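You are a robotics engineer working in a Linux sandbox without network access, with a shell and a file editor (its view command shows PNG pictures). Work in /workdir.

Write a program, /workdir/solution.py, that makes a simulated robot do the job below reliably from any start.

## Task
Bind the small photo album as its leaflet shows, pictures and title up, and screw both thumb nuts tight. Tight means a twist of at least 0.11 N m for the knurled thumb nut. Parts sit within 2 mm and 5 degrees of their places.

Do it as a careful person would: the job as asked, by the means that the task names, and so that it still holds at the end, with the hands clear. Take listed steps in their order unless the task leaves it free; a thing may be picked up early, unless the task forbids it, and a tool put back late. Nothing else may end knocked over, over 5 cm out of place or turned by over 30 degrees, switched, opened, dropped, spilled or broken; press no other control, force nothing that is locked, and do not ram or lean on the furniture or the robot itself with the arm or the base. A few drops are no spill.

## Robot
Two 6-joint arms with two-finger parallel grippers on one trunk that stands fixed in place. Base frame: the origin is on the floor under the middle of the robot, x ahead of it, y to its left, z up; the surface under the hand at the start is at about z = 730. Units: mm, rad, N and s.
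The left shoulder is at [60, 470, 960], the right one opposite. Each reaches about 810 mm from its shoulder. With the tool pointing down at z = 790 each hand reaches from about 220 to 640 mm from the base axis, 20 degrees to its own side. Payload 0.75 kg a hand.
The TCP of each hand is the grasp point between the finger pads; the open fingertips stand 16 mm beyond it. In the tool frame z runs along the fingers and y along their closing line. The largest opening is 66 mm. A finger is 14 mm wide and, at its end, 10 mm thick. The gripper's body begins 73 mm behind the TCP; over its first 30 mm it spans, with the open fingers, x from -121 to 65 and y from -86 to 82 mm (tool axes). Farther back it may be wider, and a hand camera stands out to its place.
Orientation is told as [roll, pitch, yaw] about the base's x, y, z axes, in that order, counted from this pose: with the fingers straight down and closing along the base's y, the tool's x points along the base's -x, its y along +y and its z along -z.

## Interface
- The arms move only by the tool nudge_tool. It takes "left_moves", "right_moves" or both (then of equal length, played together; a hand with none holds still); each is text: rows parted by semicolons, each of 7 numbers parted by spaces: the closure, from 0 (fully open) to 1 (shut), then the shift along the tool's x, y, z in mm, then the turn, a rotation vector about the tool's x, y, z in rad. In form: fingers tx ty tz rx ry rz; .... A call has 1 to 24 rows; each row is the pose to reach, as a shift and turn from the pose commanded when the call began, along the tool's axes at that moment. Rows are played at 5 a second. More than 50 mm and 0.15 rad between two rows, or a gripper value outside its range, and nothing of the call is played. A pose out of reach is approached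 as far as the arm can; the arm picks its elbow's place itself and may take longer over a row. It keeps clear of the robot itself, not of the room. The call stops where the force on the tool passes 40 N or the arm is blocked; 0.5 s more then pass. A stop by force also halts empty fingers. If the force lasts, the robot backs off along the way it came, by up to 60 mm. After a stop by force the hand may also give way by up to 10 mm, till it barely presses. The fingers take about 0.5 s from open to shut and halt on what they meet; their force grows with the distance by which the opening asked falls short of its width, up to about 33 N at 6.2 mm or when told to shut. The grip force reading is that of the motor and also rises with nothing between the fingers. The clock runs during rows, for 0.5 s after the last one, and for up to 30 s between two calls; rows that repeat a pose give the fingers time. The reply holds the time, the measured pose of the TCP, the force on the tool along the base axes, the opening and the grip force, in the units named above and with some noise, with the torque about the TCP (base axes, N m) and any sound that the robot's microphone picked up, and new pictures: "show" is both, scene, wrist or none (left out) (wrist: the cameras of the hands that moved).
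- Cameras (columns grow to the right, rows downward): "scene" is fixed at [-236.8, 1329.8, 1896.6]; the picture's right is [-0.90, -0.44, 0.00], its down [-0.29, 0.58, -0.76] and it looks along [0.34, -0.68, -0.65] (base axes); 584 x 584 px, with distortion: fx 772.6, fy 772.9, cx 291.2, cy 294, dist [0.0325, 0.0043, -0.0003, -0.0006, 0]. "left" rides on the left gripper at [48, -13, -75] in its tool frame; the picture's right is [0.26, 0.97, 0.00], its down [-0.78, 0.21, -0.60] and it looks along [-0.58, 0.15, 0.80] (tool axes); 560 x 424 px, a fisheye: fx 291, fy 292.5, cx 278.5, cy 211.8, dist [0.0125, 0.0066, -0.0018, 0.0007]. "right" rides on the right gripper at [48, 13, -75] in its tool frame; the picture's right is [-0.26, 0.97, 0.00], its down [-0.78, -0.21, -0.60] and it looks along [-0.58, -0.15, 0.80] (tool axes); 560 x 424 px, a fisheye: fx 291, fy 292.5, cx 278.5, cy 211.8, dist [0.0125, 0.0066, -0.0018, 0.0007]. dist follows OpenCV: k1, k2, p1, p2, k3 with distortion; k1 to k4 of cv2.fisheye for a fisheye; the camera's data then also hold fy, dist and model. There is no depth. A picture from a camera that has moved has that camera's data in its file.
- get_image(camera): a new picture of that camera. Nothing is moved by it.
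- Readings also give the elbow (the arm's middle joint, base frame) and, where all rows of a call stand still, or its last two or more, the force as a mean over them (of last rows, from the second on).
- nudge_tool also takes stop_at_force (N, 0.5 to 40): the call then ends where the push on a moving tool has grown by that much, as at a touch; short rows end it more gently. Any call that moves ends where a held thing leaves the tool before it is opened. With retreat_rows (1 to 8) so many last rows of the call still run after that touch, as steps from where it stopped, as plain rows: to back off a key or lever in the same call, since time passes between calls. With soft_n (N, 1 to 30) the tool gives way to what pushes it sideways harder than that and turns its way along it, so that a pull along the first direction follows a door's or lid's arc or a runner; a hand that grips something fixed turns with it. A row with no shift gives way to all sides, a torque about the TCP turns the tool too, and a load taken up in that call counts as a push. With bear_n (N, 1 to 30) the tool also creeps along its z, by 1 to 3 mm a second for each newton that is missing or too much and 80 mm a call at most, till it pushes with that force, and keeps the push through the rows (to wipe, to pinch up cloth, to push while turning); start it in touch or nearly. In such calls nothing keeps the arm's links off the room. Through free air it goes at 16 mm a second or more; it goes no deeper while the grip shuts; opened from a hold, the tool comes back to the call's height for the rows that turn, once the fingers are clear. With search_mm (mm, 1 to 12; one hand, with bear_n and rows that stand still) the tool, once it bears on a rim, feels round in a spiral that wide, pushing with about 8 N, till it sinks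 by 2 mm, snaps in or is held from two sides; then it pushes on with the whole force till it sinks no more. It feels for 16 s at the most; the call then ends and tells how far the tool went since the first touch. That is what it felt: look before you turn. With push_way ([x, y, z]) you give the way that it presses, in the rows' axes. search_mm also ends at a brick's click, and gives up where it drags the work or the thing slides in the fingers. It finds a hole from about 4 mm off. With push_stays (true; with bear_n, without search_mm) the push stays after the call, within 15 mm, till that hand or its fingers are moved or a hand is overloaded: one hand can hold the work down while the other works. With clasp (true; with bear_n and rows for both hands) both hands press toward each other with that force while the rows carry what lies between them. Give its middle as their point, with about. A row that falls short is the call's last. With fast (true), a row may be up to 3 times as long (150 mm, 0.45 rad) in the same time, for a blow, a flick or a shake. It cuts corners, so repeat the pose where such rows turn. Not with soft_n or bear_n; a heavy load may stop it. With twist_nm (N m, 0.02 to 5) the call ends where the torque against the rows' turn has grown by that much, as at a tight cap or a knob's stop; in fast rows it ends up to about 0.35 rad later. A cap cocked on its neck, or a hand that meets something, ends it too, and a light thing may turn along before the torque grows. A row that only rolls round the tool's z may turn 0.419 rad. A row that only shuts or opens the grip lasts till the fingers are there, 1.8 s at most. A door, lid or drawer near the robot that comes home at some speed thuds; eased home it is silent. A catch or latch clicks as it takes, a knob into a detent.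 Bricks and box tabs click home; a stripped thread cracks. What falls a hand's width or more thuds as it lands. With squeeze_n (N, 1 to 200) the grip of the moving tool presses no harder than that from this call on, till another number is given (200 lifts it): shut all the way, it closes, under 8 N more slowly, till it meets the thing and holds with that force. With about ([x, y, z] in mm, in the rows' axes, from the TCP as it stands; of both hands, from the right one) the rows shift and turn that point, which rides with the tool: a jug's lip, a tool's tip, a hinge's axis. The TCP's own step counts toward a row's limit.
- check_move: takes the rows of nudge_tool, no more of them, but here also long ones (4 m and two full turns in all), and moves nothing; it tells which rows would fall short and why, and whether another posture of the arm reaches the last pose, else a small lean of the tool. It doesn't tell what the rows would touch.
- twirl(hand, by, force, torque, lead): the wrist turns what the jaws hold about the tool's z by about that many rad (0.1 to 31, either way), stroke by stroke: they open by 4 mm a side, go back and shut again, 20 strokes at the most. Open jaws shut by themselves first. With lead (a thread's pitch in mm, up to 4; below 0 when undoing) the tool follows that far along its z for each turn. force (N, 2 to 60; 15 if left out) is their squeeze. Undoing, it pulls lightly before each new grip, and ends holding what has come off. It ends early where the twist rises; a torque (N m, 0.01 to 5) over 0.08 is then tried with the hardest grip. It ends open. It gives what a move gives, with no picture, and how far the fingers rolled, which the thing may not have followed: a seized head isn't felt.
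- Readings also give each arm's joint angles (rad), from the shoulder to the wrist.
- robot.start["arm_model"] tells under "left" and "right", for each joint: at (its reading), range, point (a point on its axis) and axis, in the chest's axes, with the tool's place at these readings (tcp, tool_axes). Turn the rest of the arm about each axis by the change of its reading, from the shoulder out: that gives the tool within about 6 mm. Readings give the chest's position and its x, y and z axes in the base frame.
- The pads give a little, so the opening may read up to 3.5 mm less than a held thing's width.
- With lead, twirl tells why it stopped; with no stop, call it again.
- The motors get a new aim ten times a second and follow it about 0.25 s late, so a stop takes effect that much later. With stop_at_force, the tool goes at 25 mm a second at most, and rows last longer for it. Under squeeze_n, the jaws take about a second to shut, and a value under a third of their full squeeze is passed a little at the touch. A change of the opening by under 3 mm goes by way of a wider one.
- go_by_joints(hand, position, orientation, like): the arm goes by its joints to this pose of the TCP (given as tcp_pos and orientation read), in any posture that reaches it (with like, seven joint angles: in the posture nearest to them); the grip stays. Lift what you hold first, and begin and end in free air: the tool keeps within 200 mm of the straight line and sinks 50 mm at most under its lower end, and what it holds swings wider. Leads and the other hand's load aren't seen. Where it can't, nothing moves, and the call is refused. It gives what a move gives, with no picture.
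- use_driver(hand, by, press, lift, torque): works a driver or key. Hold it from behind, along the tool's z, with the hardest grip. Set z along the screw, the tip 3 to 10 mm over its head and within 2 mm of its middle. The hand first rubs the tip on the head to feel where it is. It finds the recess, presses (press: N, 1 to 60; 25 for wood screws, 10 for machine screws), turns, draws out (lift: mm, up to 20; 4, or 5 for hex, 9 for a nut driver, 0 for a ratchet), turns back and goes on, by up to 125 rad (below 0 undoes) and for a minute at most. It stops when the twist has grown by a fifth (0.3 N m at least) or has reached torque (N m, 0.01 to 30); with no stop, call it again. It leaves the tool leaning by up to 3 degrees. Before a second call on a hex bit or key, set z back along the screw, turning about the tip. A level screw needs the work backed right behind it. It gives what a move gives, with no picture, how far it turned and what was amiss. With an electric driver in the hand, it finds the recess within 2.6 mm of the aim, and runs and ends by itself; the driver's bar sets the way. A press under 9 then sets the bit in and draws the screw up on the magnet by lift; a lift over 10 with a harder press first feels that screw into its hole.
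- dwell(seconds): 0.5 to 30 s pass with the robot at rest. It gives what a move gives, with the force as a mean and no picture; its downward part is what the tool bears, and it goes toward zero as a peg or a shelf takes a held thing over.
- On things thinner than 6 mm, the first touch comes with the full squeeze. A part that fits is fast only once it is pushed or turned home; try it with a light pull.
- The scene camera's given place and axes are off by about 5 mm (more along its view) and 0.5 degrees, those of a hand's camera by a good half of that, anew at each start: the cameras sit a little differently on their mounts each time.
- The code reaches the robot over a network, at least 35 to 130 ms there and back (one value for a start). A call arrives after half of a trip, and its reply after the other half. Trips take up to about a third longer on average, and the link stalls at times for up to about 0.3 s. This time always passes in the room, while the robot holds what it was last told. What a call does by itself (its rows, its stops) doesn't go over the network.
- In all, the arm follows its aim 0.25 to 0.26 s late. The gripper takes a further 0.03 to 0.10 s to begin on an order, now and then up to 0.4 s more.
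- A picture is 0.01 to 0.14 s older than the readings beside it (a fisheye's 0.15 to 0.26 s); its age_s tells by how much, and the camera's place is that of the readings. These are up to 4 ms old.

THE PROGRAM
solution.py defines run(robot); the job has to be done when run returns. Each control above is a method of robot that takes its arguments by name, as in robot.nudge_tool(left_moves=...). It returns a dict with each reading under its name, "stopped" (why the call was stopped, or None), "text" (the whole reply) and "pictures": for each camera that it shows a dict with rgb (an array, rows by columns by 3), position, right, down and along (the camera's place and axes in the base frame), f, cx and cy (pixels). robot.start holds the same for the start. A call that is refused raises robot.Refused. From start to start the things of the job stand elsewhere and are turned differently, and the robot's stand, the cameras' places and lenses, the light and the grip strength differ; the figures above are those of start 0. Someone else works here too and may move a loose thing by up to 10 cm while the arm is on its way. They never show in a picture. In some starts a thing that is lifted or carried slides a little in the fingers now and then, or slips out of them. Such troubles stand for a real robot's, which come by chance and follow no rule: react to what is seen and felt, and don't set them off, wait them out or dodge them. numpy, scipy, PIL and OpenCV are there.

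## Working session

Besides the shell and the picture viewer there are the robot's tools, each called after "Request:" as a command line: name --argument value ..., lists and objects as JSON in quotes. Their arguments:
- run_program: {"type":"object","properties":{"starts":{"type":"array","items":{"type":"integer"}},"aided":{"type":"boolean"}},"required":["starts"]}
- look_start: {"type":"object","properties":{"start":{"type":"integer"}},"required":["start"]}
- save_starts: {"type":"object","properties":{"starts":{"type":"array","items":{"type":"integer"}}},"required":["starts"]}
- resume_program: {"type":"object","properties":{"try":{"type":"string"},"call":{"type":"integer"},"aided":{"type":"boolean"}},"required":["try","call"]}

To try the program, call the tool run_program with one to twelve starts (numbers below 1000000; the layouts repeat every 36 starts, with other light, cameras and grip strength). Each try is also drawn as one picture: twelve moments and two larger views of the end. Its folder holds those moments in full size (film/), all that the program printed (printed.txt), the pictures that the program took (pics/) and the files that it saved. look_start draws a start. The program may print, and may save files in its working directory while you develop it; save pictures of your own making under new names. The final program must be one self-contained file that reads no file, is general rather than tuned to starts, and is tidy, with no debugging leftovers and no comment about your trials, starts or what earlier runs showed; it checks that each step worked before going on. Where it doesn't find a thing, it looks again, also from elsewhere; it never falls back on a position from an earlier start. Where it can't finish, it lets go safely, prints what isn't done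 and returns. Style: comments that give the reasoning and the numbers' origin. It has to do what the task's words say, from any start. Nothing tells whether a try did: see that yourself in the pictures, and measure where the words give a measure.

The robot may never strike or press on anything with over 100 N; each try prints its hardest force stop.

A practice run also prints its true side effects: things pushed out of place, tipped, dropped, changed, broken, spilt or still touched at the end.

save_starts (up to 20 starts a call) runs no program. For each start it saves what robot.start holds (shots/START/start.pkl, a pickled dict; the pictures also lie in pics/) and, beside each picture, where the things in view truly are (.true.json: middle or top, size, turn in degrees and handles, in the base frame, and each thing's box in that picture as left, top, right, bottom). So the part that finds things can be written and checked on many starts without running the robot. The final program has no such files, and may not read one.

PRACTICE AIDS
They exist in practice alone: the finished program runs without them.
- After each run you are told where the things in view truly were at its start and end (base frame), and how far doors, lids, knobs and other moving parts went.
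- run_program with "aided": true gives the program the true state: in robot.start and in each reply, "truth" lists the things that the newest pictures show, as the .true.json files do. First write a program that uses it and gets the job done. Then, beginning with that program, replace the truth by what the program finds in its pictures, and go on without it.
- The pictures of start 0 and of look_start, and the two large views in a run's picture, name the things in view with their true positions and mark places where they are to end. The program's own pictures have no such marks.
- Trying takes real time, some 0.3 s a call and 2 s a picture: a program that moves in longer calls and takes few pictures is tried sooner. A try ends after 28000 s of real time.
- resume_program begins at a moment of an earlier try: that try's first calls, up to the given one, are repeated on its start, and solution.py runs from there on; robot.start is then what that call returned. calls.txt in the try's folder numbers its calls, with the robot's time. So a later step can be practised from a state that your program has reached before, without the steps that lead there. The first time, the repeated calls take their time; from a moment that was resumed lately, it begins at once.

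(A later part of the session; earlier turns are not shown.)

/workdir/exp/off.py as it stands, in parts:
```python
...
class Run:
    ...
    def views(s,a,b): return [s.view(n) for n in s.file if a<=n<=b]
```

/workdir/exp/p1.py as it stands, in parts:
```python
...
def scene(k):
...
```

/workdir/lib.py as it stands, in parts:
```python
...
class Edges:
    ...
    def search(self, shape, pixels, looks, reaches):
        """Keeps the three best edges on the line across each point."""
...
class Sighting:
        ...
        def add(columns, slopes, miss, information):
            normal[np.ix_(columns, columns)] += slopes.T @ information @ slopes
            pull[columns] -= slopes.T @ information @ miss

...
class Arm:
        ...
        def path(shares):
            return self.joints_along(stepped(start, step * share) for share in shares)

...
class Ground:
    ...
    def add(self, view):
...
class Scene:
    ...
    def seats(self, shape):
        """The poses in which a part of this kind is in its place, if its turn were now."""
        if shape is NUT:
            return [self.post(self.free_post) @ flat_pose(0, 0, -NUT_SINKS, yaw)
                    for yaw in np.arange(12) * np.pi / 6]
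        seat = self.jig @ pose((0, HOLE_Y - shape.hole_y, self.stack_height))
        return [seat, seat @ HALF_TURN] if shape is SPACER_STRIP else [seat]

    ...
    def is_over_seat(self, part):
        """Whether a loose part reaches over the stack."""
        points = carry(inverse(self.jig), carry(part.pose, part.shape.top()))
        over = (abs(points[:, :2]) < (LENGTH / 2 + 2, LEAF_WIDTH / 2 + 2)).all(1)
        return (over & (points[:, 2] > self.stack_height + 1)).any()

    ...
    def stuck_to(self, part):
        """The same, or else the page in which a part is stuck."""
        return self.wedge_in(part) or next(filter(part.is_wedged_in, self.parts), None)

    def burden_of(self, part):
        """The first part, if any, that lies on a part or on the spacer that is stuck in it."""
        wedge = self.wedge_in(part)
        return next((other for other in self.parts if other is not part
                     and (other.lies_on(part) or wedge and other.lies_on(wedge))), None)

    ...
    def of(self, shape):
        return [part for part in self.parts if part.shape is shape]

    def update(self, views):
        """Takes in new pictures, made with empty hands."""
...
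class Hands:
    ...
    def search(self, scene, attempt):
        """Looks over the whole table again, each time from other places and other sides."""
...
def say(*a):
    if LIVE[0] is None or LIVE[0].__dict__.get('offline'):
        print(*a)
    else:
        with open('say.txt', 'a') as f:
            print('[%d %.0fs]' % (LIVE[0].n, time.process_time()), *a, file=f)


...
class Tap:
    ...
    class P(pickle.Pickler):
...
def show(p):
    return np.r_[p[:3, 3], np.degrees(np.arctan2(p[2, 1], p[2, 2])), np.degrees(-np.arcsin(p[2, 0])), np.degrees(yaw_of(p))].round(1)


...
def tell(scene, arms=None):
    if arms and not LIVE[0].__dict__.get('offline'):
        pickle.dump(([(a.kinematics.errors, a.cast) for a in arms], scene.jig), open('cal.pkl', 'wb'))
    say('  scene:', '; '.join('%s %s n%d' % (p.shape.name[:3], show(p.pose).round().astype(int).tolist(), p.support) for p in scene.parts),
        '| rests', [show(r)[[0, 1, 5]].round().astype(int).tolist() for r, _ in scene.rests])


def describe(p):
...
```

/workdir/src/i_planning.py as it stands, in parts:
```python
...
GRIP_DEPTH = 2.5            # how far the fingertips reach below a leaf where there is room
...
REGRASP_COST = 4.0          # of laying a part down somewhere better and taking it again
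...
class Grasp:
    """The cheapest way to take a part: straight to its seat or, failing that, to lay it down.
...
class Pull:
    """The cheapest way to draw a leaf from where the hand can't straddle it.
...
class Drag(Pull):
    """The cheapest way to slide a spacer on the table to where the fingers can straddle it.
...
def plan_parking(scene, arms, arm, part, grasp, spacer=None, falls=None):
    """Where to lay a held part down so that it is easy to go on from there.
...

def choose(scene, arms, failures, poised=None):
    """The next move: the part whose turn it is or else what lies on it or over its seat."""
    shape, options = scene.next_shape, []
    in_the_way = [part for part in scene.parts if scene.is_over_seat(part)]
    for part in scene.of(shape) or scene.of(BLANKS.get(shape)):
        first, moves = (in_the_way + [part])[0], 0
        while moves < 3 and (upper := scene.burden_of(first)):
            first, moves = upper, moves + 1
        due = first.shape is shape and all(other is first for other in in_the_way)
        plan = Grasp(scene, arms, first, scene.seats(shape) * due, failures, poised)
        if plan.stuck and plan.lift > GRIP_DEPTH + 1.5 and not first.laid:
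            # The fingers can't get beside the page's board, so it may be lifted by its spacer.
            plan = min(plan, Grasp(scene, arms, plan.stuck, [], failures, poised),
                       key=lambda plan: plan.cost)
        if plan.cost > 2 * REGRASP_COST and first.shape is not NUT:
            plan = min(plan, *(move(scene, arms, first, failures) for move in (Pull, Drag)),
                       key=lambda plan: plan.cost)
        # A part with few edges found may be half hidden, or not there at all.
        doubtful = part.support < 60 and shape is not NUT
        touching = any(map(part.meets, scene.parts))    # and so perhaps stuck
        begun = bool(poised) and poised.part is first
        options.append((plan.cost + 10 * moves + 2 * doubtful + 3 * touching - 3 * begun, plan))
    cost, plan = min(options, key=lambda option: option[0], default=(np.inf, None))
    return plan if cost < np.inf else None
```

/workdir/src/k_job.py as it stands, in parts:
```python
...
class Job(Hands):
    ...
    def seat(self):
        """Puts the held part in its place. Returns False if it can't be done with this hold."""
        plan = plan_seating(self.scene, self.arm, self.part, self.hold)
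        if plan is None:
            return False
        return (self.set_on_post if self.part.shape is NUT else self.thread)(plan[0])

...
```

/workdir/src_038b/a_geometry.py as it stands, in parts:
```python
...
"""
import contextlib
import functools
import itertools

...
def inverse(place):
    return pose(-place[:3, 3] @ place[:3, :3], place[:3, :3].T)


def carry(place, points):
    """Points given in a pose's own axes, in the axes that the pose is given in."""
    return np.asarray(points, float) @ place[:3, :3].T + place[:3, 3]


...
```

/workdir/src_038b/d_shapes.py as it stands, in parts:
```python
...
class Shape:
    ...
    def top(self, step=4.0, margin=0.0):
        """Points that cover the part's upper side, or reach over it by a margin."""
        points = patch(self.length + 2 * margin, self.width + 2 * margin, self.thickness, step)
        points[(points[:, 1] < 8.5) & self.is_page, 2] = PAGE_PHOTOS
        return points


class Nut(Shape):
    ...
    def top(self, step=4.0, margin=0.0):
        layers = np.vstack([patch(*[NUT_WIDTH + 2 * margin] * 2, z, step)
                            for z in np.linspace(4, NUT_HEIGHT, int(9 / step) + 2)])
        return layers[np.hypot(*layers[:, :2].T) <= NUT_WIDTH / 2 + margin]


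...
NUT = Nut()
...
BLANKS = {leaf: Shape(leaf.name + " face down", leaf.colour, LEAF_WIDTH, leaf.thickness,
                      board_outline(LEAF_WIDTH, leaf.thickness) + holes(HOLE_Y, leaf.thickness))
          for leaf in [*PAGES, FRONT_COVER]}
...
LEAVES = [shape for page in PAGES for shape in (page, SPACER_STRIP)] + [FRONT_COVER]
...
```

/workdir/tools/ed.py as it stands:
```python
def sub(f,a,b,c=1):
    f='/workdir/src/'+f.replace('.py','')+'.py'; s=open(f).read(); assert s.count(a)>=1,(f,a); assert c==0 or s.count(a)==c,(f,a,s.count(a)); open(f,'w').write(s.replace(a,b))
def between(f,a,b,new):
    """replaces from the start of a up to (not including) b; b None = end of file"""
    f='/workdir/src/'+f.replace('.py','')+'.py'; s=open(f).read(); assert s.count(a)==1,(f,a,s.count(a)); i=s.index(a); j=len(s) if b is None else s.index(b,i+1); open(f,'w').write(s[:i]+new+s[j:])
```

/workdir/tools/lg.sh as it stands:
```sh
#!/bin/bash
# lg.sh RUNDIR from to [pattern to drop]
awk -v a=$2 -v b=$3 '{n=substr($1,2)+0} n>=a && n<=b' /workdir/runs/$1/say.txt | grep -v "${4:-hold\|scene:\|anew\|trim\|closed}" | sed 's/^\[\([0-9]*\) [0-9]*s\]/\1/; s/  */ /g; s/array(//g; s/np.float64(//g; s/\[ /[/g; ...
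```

```bash
cd /workdir && W=260 tools/lg.sh 038_start448 1 3000 'hold\|trim\|closed\|down \[\|rider\|over \[\|in \[' | grep -B3 -A12 "unseen" | cut -c1-230 | head -70
```

```text
322 PLAN Grasp spacer left cost 4.0 at [480. 400.8 748.7 -19.8 2.8 36.1] n93 off 25 tilt 3 ask -19 lift 0.0 
330 anew Grasp spacer left cost 1.8 at [277.2 195.4 729.2 6.1 -0. 90.2] n63 off 25 tilt 10 ask -6 lift 3.3 direct
330 PLAN Grasp spacer left cost 1.0 at [277.2 195.4 729.2 6.1 -0. 90.2] n63 off 25 tilt 10 ask -6 lift 3.3 direct
339 unseen
342 anew Grasp spacer left cost 1.0 at [277.2 195.4 729.2 6.1 -0. 90.2] n63 off 25 tilt 10 ask -6 lift 3.3 direct
348 SETBACK the fingers missed the spacer 
359 scene: spa [420, 365, 746, 4, 0, 80] n107; spa [480, 401, 748, -20, 6, 41] n127; gre [578, -10, 741, -14, 2, 177] n118; fro [580, 94, 746, 0, 1, -4] n339; thu [464, 74, 730, 0, 7, 0] n57; thu [444, -32, 730, 2, 2, 0] n47 | res
359 PLAN Grasp spacer left cost 4.0 at [479.9 401.2 747.7 -20. 5.5 41.3] n127 off 25 tilt 5 ask -20 lift 0.0 
366 anew Grasp spacer left cost 1.8 at [278.9 205.3 730. 2.5 0.1 90.3] n59 off 15 tilt -15 ask 3 lift 2.5 direct
366 PLAN Grasp spacer left cost 1.0 at [278.9 205.3 730. 2.5 0.1 90.3] n59 off 15 tilt -15 ask 3 lift 2.5 direct
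373 unseen
376 anew Grasp spacer left cost 1.5 at [420.3 365.6 746.7 0.8 0. 79.7] n74 off 15 tilt 5 ask -1 lift 0.0 direct
376 PLAN Grasp spacer left cost 0.7 at [420.3 365.6 746.7 0.8 0. 79.7] n74 off 15 tilt 5 ask -1 lift 0.0 direct
384 anew Grasp spacer left cost 0.8 at [420.3 365.7 746.3 0.9 -0.1 79.8] n170 off 15 tilt 5 ask -1 lift 0.0 direct
409 PLACED spacer ([-0.7, -0.2, -1.2, 1.8, -0.3, -0.2]), 157, 0.77))
409 DONE spacer
410 PLAN Grasp green page right cost 3.2 at [578.5 -9.9 741. -14.1 1.9 177.4] n118 off 75 tilt 12 ask -3 lift 3.8 direct
417 anew Grasp green page left cost 5.5 at [572.3 5.8 744.6 0.3 0.3 -3.7] n298 off 65 tilt 25 ask 0 lift 0.0 direct
420 PLAN Grasp green page left cost 4.7 at [572.3 5.8 744.6 0.3 0.3 -3.7] n298 off 65 tilt 25 ask 0 lift 0.0 direct
427 anew Grasp green page left cost 4.7 at [572.6 6.1 745.5 0.8 -0.4 -3.9] n297 off 65 tilt 25 ask 0 lift 0.0 direct
468 PLACED green page ([0.7, 0. , -1.6, 0.2, 0.1, -0.2]), 282, 0.79))
468 DONE green page
468 PLAN Grasp spacer left cost 0.9 at [278.9 205.3 730. 2.5 0.1 90.3] n59 off 25 tilt 10 ask -3 lift 2.4 direct
475 unseen
478 anew Grasp spacer left cost 0.9 at [278.9 205.3 730. 2.5 0.1 90.3] n59 off 25 tilt 10 ask -3 lift 2.4 direct
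484 SETBACK the fingers missed the spacer 
495 scene: fro [580, 94, 747, 0, 1, -4] n325; thu [464, 74, 730, -1, 5, 0] n54; thu [444, -32, 730, 2, 2, 0] n47 | rests [[579, 96, 86], [400, 371, 170]]
495 search for spacer
536 scene: spa [497, 417, 743, -6, 8, 41] n351; fro [579, 96, 744, -1, 0, -4] n437; thu [445, -32, 729, 1, 2, 0] n101; thu [466, 75, 728, -1, 3, 0] n90 | rests [[579, 95, 86], [399, 370, 170]]
537 PLAN Grasp spacer left cost 4.0 at [496.7 416.8 742.9 -5.9 7.8 41.4] n351 off 25 tilt 3 ask -6 lift 0.0 
544 anew Grasp spacer left cost 1.8 at [279.2 205.8 729.9 1.1 0. 90.3] n54 off 15 tilt -15 ask 1 lift 2.6 direct
544 PLAN Grasp spacer left cost 1.0 at [279.2 205.8 729.9 1.1 0. 90.3] n54 off 15 tilt -15 ask 1 lift 2.6 direct
551 unseen
554 anew Grasp spacer left cost 1.0 at [279.2 205.8 729.9 1.1 0. 90.3] n54 off 15 tilt -15 ask 1 lift 2.6 direct
560 SETBACK the fingers missed the spacer 
570 scene: spa [498, 417, 744, -4, 8, 42] n161; fro [582, 94, 747, 0, 0, -4] n212; thu [445, -32, 728, 1, 2, 0] n101; thu [466, 75, 728, -1, 3, 0] n90 | rests [[579, 95, 86], [399, 371, 170]]
570 PLAN Grasp spacer left cost 4.0 at [497.8 417. 743.7 -4.1 7.6 41.5] n161 off 25 tilt 3 ask -4 lift 0.0 
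577 anew Grasp spacer left cost 4.1 at [496.6 416.3 743.8 -4.3 7.3 41.3] n184 off 25 tilt 2 ask -4 lift 0.0 
595 PLAN Grasp spacer left cost 0.2 at [581.4 273.4 746. 0. -0. 10.5] n184 off 15 tilt -5 ask 0 lift 0.0 direct
602 anew Grasp spacer left cost 0.3 at [581.4 273.8 747.5 -5.2 -1. 10.6] n182 off 15 tilt -6 ask -5 lift 0.0 direct
634 PLACED spacer ([-0.3, -0.8, -0.3, 0.3, -0.8, 0.]), 182, 0.8))
634 DONE spacer
634 PLAN Grasp front cover left cost 1.3 at [577.3 96.5 747.3 1. -0.3 -3.9] n106 off 55 tilt 5 ask -0 lift 0.0 direct
639 anew Grasp front cover left cost 1.6 at [578.4 95.1 745.5 0.4 -0.6 -4.1] n306 off 55 tilt 6 ask -0 lift 2.5 direct
669 PLACED front cover ([-0.6, -1.2, -1. , -0.8, 0.2, -0.1]), 289, 0.74))
```

```bash
cd /workdir && cat > exp/st2.py <<'EOF'
import re,glob
for f in sorted(glob.glob('/workdir/runs/0[23][0-9]_start*/say.txt')):
    if int(f.split('/')[-2][:3])<26: continue
    L=[re.sub(r'\s+',' ',l) for l in open(f)]
    for i,l in enumerate(L):
        if 'unseen' in l:
            p=next(x for x in L[i::-1] if 'PLAN' in x); a=next(x for x in L[i:] if 'anew' in x)
            pos=lambda s:(re.search(r' at (\[.*?\]) n(\d+)',s) or [0,0,0])
            if pos(p)[1]==pos(a)[1]:
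                e=next((x for x in L[i:] if re.search('SETBACK|PLACED|lay down|PLAN|DONE',x)),'')
                print(f.split('/')[-2],re.search(r'PLAN (\w+ \w+)',p)[1],pos(p)[1],pos(p)[2],'->',e[:70])
EOF
python exp/st2.py
```

```text
026_start14 Grasp thumb [440.4 -95.2 730.9 -1.8 -0.5 0. ] 117 -> [595 76s] DONE thumb nut 
027_start18 Grasp thumb [ 439.6 -179.1 756.5 -4. 89.9 -5.2] 56 -> [177 42s] SETBACK the fingers missed the thumb nut 
027_start18 Grasp thumb [ 439.6 -179.1 756.5 -4. 89.9 -5.2] 56 -> [202 47s] SETBACK the fingers missed the thumb nut 
027_start18 Grasp thumb [ 439.6 -179.1 756.5 -4. 89.9 -5.2] 56 -> [229 53s] SETBACK the fingers missed the thumb nut 
027_start18 Grasp thumb [ 439.6 -179.1 756.5 -4. 89.9 -5.2] 56 -> [255 58s] SETBACK the fingers missed the thumb nut 
027_start18 Grasp thumb [ 439.6 -179.1 756.5 -4. 89.9 -5.2] 56 -> [281 64s] SETBACK the fingers missed the thumb nut 
027_start18 Grasp thumb [ 439.6 -179.1 756.5 -4. 89.9 -5.2] 56 -> [306 70s] SETBACK the fingers missed the thumb nut 
027_start18 Grasp thumb [ 439.6 -179.1 756.5 -4. 89.9 -5.2] 56 -> [336 75s] SETBACK the fingers missed the thumb nut 
027_start18 Grasp thumb [ 439.6 -179.1 756.5 -4. 89.9 -5.2] 56 -> [365 81s] SETBACK the fingers missed the thumb nut 
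027_start18 Grasp thumb [ 439.6 -179.1 756.5 -4. 89.9 -5.2] 56 -> [391 87s] SETBACK the fingers missed the thumb nut 
027_start18 Grasp thumb [ 439.6 -179.1 756.5 -4. 89.9 -5.2] 56 -> [419 93s] SETBACK the fingers missed the thumb nut 
027_start18 Grasp thumb [ 439.6 -179.1 756.5 -4. 89.9 -5.2] 56 -> [445 99s] SETBACK the fingers missed the thumb nut 
027_start18 Grasp thumb [ 439.6 -179.1 756.5 -4. 89.9 -5.2] 56 -> [473 106s] SETBACK the fingers missed the thumb nut 
027_start18 Grasp thumb [ 439.6 -179.1 756.5 -4. 89.9 -5.2] 56 -> [503 111s] SETBACK the fingers missed the thumb nut 
027_start20 Grasp spacer [353.1 280.9 746. 1.2 0.1 91.5] 167 -> [167 50s] lay down [ 556. 171.6 750.6 0. -0. -160.5] 
029_start28 Grasp spacer [550.2 353.4 741.3 -23.1 2.3 68. ] 144 -> [304 54s] SETBACK the spacer has slipped 
029_start31 Grasp thumb [ 546.7 -122.1 726.4 -2.4 -2.7 0.1] 107 -> [686 72s] DONE thumb nut 
034_start315 Grasp thumb [ 393.4 -257.7 735.4 -174.9 89.4 83.6] 52 -> [1085 200s] lay down [424. -64. 730. 0. -0. 120.] 
034_start316 Grasp spacer [549.4 354.1 741.1 9.2 -0.9 69.9] 263 -> [114 40s] SETBACK the spacer has slipped 
036_start378 Grasp thumb [595.4 24.1 728.2 -2.6 -0.2 0. ] 90 -> [674 86s] lay down [424. 68. 730. 0. -0. 75.] 
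036_start387 Grasp thumb [ 394.6 -256.8 735.5 6.7 89. -92.9] 49 -> [904 143s] lay down [448. -88. 730.7 0. -0. 120. ] 
036_start391 Grasp thumb [ 545.5 -122.3 726.6 -3.4 -1.7 0.1] 119 -> [682 102s] SETBACK the arm was stopped in row 7 (right hand): the held
036_start393 Pull spacer [391.8 27. 735.5 28. -0.6 90.2] 93 -> [903 168s] PLAN Grasp spacer left cost 14.0 at [392.3 27.1 735.6 33.9 
036_start393 Pull spacer [391.7 26.8 736.2 29.1 -0.9 90.2] 88 -> [1054 195s] PLAN Grasp spacer left cost 1.0 at [411.3 31.1 730.9 1.7 -
038_start448 Grasp spacer [277.2 195.4 729.2 6.1 -0. 90.2] 63 -> [348 55s] SETBACK the fingers missed the spacer 
038_start448 Grasp spacer [278.9 205.3 730. 2.5 0.1 90.3] 59 -> [484 74s] SETBACK the fingers missed the spacer 
038_start448 Grasp spacer [279.2 205.8 729.9 1.1 0. 90.3] 54 -> [560 95s] SETBACK the fingers missed the spacer 
038_start449 Grasp thumb [300.4 146.2 775.9 3.2 85.2 -0.8] 61 -> [983 184s] lay down [ 364. 92. 730. 0. -0. -165.] 
038_start456 Grasp thumb [291. -48.9 739. 0.7 85.3 -90.8] 48 -> [977 130s] lay down [268. -28. 730. 0. -0. 150.] 
```

```bash
cd /workdir && W=260 tools/lg.sh 038_start433 1 3000 'hold\|trim\|down \[\|rider\|over \[\|in \[\|free' | cut -c1-210 | sed -n '1,200p' | grep -n "564\|563\|565\|SETBACK\|closed" | head -50; grep -c "fingers missed" runs/03[4-8]*/say.txt | grep -v ":0"
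```

```text
4:62 scene: blu [562, 216, 740, 11, 3, 89] n269; spa [387, 297, 742, 4, 7, 114] n323; spa [565, 54, 746, 12, 0, 7] n302; spa [275, 9, 730, -1, 0, 81] n235; spa [298, 198, 752, 0, 9, 107] n132; ora [332, -250, 740
7:79 closed 56.9 [-0.2 -1.1 -1.2 0.4 -0.2 0.2]
10:108 closed 57.2 [-0.7 0.5 -0.5 0.3 -0.3 -0.2]
15:144 closed 13.6 [0.2 1.6 -0. 0.5 0.3 -0.5]
18:173 closed 14.0 [0.9 -2.3 -1.3 0.2 1. -0.3]
23:212 closed 0.2 [-2. 1.1 -1.1 0.3 0. -0.7]
24:212 SETBACK the fingers missed the orange page 
25:222 scene: ora [333, -246, 741, 24, 0, -14] n321; spa [565, 54, 745, 8, 0, 7] n302; spa [277, 12, 730, -8, 0, 81] n114; spa [300, 197, 754, -4, 9, 107] n74; yel [290, 287, 743, -1, 9, 94] n154; gre [556, -190, 
28:236 closed 0.0 [-3.6 1.3 -1.1 0.2 -0.6 -1.4]
29:236 SETBACK the fingers missed the orange page 
33:258 closed 54.2 [1. -3.1 0.3 0.4 0.1 0.2]
38:296 closed 14.0 [0.1 1.4 -1.5 -0.4 -0.1 0.2]
43:329 closed 56.9 [1. -0.3 -1.8 -0.4 0.5 -0.7]
48:366 closed 13.8 [-0.6 -0.2 -0.6 -0.1 0.3 0.1]
53:401 closed 57.0 [0.9 -0.3 -0.3 0.1 0.2 -0.4]
56:427 PLAN Grasp spacer left cost 10.0 at [565.8 54.2 744.9 5.1 0.5 7.5] n302 off -5 tilt 44 ask -5 lift 5.6 
57:434 anew Grasp spacer left cost 5.8 at [564.7 54.5 746.2 4.5 0.2 6.8] n302 off 25 tilt 25 ask -5 lift 4.8 direct
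58:440 closed 0.1 [-1.5 -2. -1.8 1.1 -0.1 -0.3]
59:440 SETBACK the fingers missed the spacer 
60:450 scene: spa [564, 55, 745, 1, 0, 1] n228; fro [528, 6, 746, 0, -1, 180] n339; thu [423, -120, 728, 1, 0, 0] n105 | rests [[546, -16, 82], [361, 219, 18]]
61:450 PLAN Grasp spacer left cost 14.4 at [564.3 54.8 745.4 0.9 -0.1 1.3] n228 off 5 tilt -30 ask 1 lift 6.7 
62:457 anew Grasp spacer left cost 11.9 at [564.2 55.3 745.9 -0.7 0. 1.] n163 off 55 tilt 15 ask 1 lift 6.4 direct
63:457 PLAN Grasp spacer left cost 11.1 at [564.2 55.3 745.9 -0.7 0. 1.] n163 off 55 tilt 15 ask 1 lift 6.4 direct
64:465 anew Grasp spacer left cost 20.3 at [564.6 55.1 745.6 -0.4 -0.4 1.] n164 off 5 tilt -30 ask -0 lift 7.6 
65:465 PLAN Grasp spacer left cost 19.5 at [564.6 55.1 745.6 -0.4 -0.4 1.] n164 off 5 tilt -30 ask -0 lift 7.6 
66:473 anew Grasp spacer left cost 15.9 at [564. 55.5 745.8 -1. -0.1 1.1] n169 off 55 tilt 15 ask 1 lift 7.2 direct
67:473 PLAN Grasp spacer left cost 15.1 at [564. 55.5 745.8 -1. -0.1 1.1] n169 off 55 tilt 15 ask 1 lift 7.2 direct
68:481 anew Grasp spacer left cost 20.1 at [564.5 55.3 745.7 -0.8 -0.3 1.1] n165 off -5 tilt 30 ask 1 lift 7.6 direct
69:481 PLAN Grasp spacer left cost 19.3 at [564.5 55.3 745.7 -0.8 -0.3 1.1] n165 off -5 tilt 30 ask 1 lift 7.6 direct
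70:488 anew Grasp spacer left cost 17.0 at [564.7 55.4 745.9 -0.8 -0.2 1.] n98 off -5 tilt 30 ask 1 lift 7.2 direct
71:494 closed 0.0 [-0.9 -0.4 0.5 0.2 -0.2 -0.5]
72:494 SETBACK the fingers missed the spacer 
73:504 scene: spa [565, 56, 745, 0, 0, -1] n199; fro [529, 17, 746, -2, 0, 179] n315; thu [423, -121, 728, 2, 0, 0] n105 | rests [[546, -16, 82], [361, 219, 18]]
74:504 PLAN Grasp spacer left cost 20.0 at [564.7 55.8 745.3 -0. -0.1 -1.] n199 off -35 tilt 40 ask 0 lift 7.3 
75:510 anew Grasp spacer left cost 21.9 at [565.3 56.6 744.7 0.5 -0.6 -1.4] n199 off -45 tilt 46 ask -1 lift 7.4 
76:518 closed 0.0 [-0.1 -0.9 -0.4 0.5 -0.1 0.9]
77:518 SETBACK the fingers missed the spacer 
78:529 scene: spa [564, 58, 745, -1, 0, 1] n194; fro [527, 14, 746, -2, 0, 175] n300; thu [423, -121, 728, 2, 0, 0] n105 | rests [[546, -16, 82], [361, 219, 18]]
79:529 PLAN Grasp spacer left cost 23.4 at [564.3 57.7 744.9 -0.8 -0.3 0.7] n194 off -25 tilt -20 ask -1 lift 8.3 direct
80:536 anew Grasp spacer left cost 16.8 at [563.8 58.5 745.7 -1.1 -0.1 0.6] n146 off -25 tilt -20 ask -1 lift 7.2 direct
81:543 closed 0.2 [-0.6 1.2 -0.9 -0.6 -0.1 -0.3]
82:543 SETBACK the fingers missed the spacer 
83:553 scene: spa [564, 58, 746, 1, 0, 1] n211; fro [527, 15, 746, -2, 0, 175] n343; thu [422, -126, 724, 1, -1, 0] n29 | rests [[546, -16, 82], [361, 219, 18]]
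84:553 PLAN Grasp spacer left cost 21.3 at [563.8 58. 745.7 1. 0. 0.6] n211 off 25 tilt 20 ask -1 lift 7.9 direct
85:559 anew Grasp spacer left cost 21.9 at [564.5 58.4 745.5 0.9 -0.2 0.6] n138 off 25 tilt 20 ask -1 lift 8.0 direct
86:568 closed 0.0 [-0.5 -0.1 -1.9 -0.5 -0.3 0.3]
87:568 SETBACK the fingers missed the spacer 
88:578 scene: spa [564, 58, 746, 0, 0, 1] n219; fro [527, 15, 746, -2, -1, 175] n328; thu [422, -125, 724, 1, 1, 0] n34 | rests [[546, -16, 82], [361, 219, 18]]
89:578 PLAN Grasp spacer left cost 20.9 at [563.9 58.2 745.8 0.3 0.1 0.6] n219 off -25 tilt 35 ask -0 lift 7.2 
90:584 anew Grasp spacer left cost 18.8 at [564.2 58.4 746.2 0.1 -0.1 0.5] n219 off -25 tilt 35 ask -0 lift 6.8 
runs/034_start312/say.txt:6
runs/035_start46/say.txt:1
runs/035_start71/say.txt:1
runs/036_start393/say.txt:9
runs/038_start433/say.txt:9
runs/038_start448/say.txt:3
runs/038_start449/say.txt:1
runs/038_start453/say.txt:1
runs/038_start457/say.txt:2
runs/038_start467/say.txt:2
```

```bash
cd /workdir && sed -n 1,25p src/a_geometry.py && grep -n "def top" -A12 src/d_shapes.py && PYTHONPATH=tools python - <<'EOF'
from ed import *
between('i_planning','def choose(',None,'''def clearings(scene, arms, part, failures, poised):
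    """Grasps at the neighbours that may leave the fingers no room beside a part."""
    outline = carry(part.pose, part.shape.top(6))[:, None, :2]
    for other in scene.parts:
        gap = np.linalg.norm(outline - carry(other.pose, other.shape.top(6))[:, :2], axis=2).min()
        free = not (other is part or other.laid or scene.burden_of(other) or scene.stuck_to(other))
        if free and gap < 25:
            cleared = copy.copy(scene)
            cleared.parts = [rest for rest in scene.parts if rest is not other]
            plan = Grasp(scene, arms, other, [], failures, poised)
            plan.cost += 2 * REGRASP_COST + Grasp(cleared, arms, part, [], failures).cost
            yield plan


def choose(scene, arms, failures, poised=None):
    """The next move: the part whose turn it is, or else what lies on it, by it or over its seat."""
    shape, options = scene.next_shape, []
    in_the_way = [part for part in scene.parts if scene.is_over_seat(part)]
    for part in scene.of(shape) or scene.of(BLANKS.get(shape)):
        first, moves = (in_the_way + [part])[0], 0
        while moves < 3 and (upper := scene.burden_of(first)):
            first, moves = upper, moves + 1
        due = first.shape is shape and all(other is first for other in in_the_way)
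        plans = [grasp := Grasp(scene, arms, first, scene.seats(shape) * due, failures, poised)]
        if grasp.stuck and grasp.lift > GRIP_DEPTH + 1.5 and not first.laid:
            # The fingers can't get beside the page's board, so it may be lifted by its spacer.
            plans.append(Grasp(scene, arms, grasp.stuck, [], failures, poised))
        if min(plan.cost for plan in plans) > 2 * REGRASP_COST and first.shape is not NUT:
            plans += [Pull(scene, arms, first, failures), Drag(scene, arms, first, failures),
                      *clearings(scene, arms, first, failures, poised)]
        # A part with few edges found may be half hidden, or not there at all.
        doubtful = part.support < 60 and shape is not NUT
        touching = any(map(part.meets, scene.parts))    # and so perhaps stuck
        for plan in plans:
            begun = bool(poised) and plan.part is poised.part
            options.append((plan.cost + 10 * moves + 2 * doubtful + 3 * touching - 3 * begun, plan))
    cost, plan = min(options, key=lambda option: option[0], default=(np.inf, None))
    return plan if cost < np.inf else None
''')
sub('a_geometry','import contextlib\n','import contextlib\nimport copy\n')
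EOF
python build.py lib; cat > exp/s8.py <<'EOF'
import sys; sys.path.insert(0,'/workdir/exp')
from off import *
import time
name,a,b,n=sys.argv[1],*map(int,sys.argv[2:5])
R=Run(name); sc=R.scene; sc.update(R.views(0,62))
for v in R.views(63,b): sc.ground.add(v)
sc.stacked=LEAVES[:n]
sc.parts=[p for p in sc.parts if p.shape is NUT]
sc.update(R.views(a,b)); tell(sc)
t=time.time(); P=choose(sc,R.arms,[]); print(describe(P),time.time()-t)
if isinstance(P,Grasp):
    pl=plan_parking(sc,R.arms,P.arm,P.part,inverse(P.part.pose)@P.tool); print(pl is not None and show(pl))
EOF
cd exp; python s8.py 038_start433 441 450 7 | tail; python s8.py 038_start433 495 504 7 | tail -3
```

```text
"""Bind the small photo album: stack its leaves on the two posts and tighten both thumb nuts.

The arms' readings are some millimetres and degrees off, and a hole clears a post by about half a
millimetre. So the program first learns the arms' errors from the hand cameras' pictures of the
parts, then measures every part on the table, in the hand and on the stack by fitting its known
edges to a picture. Units are mm, rad and N; a pose is a 4 x 4 matrix in the base frame.
"""
import contextlib
import functools
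import itertools

import cv2
import numpy as np
from scipy.spatial.transform import Rotation


# ------------------------------------------------------------------------------------ geometry

def turn(vector):
    """The rotation matrix of a rotation vector."""
    return cv2.Rodrigues(np.array(vector, float))[0]


def turn_of(matrix):
    """The rotation vector of a rotation matrix."""
79:    def top(self, step=4.0, margin=0.0):
80-        """Points that cover the part's upper side, or reach over it by a margin."""
81-        points = patch(self.length + 2 * margin, self.width + 2 * margin, self.thickness, step)
82-        points[(points[:, 1] < 8.5) & self.is_page, 2] = PAGE_PHOTOS
83-        return points
84-
85-
86-class Nut(Shape):
87-    """A thumb nut is round and may lie any way up, so its edges are those of its silhouette."""
88-
89-    RIMS = np.vstack([ring(48) * radius + (0, 0, height) for radius, height in NUT_RIMS])
90-
91-    def __init__(self):
--
103:    def top(self, step=4.0, margin=0.0):
104-        layers = np.vstack([patch(*[NUT_WIDTH + 2 * margin] * 2, z, step)
105-                            for z in np.linspace(4, NUT_HEIGHT, int(9 / step) + 2)])
106-        return layers[np.hypot(*layers[:, :2].T) <= NUT_WIDTH / 2 + margin]
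107-
108-
109-def board_outline(width, thickness):
110-    return rectangle(-LENGTH / 2, LENGTH / 2, -width / 2, width / 2, thickness, OUTLINE, thickness)
111-
112-
113-def page_shape(colour):
114-    photos = [row for x in (-54, 0, 54) for row in
115-              rectangle(x - 25.5, x + 25.5, -25.4, 7.6, PAGE_PHOTOS, WHITE, step=6, inward=True)]
  scene: spa [564, 55, 745, 1, 0, 1] n228; fro [528, 6, 746, -1, 0, 180] n339; thu [423, -120, 728, 1, 0, 0] n105 | rests [[546, -15, 82], [361, 219, 18]]
Grasp front cover left cost 9.1 at [527.7   6.1 745.9  -1.   -0.5 179.7] n339 off 55 tilt 34 ask -0 lift 0.0  0.6398072242736816
[376.  211.6 746.    0.   -0.   78. ]
  scene: spa [565, 56, 745, 0, 0, -1] n199; fro [529, 17, 746, -2, 0, 179] n315; thu [423, -120, 728, 1, -1, 0] n105 | rests [[546, -15, 82], [361, 219, 18]]
Grasp front cover left cost 9.0 at [528.9  17.4 745.8  -1.6  -0.4 179.4] n315 off 55 tilt 30 ask -0 lift 0.0  0.7098019123077393
[376.  211.6 746.    0.   -0.   78. ]
```

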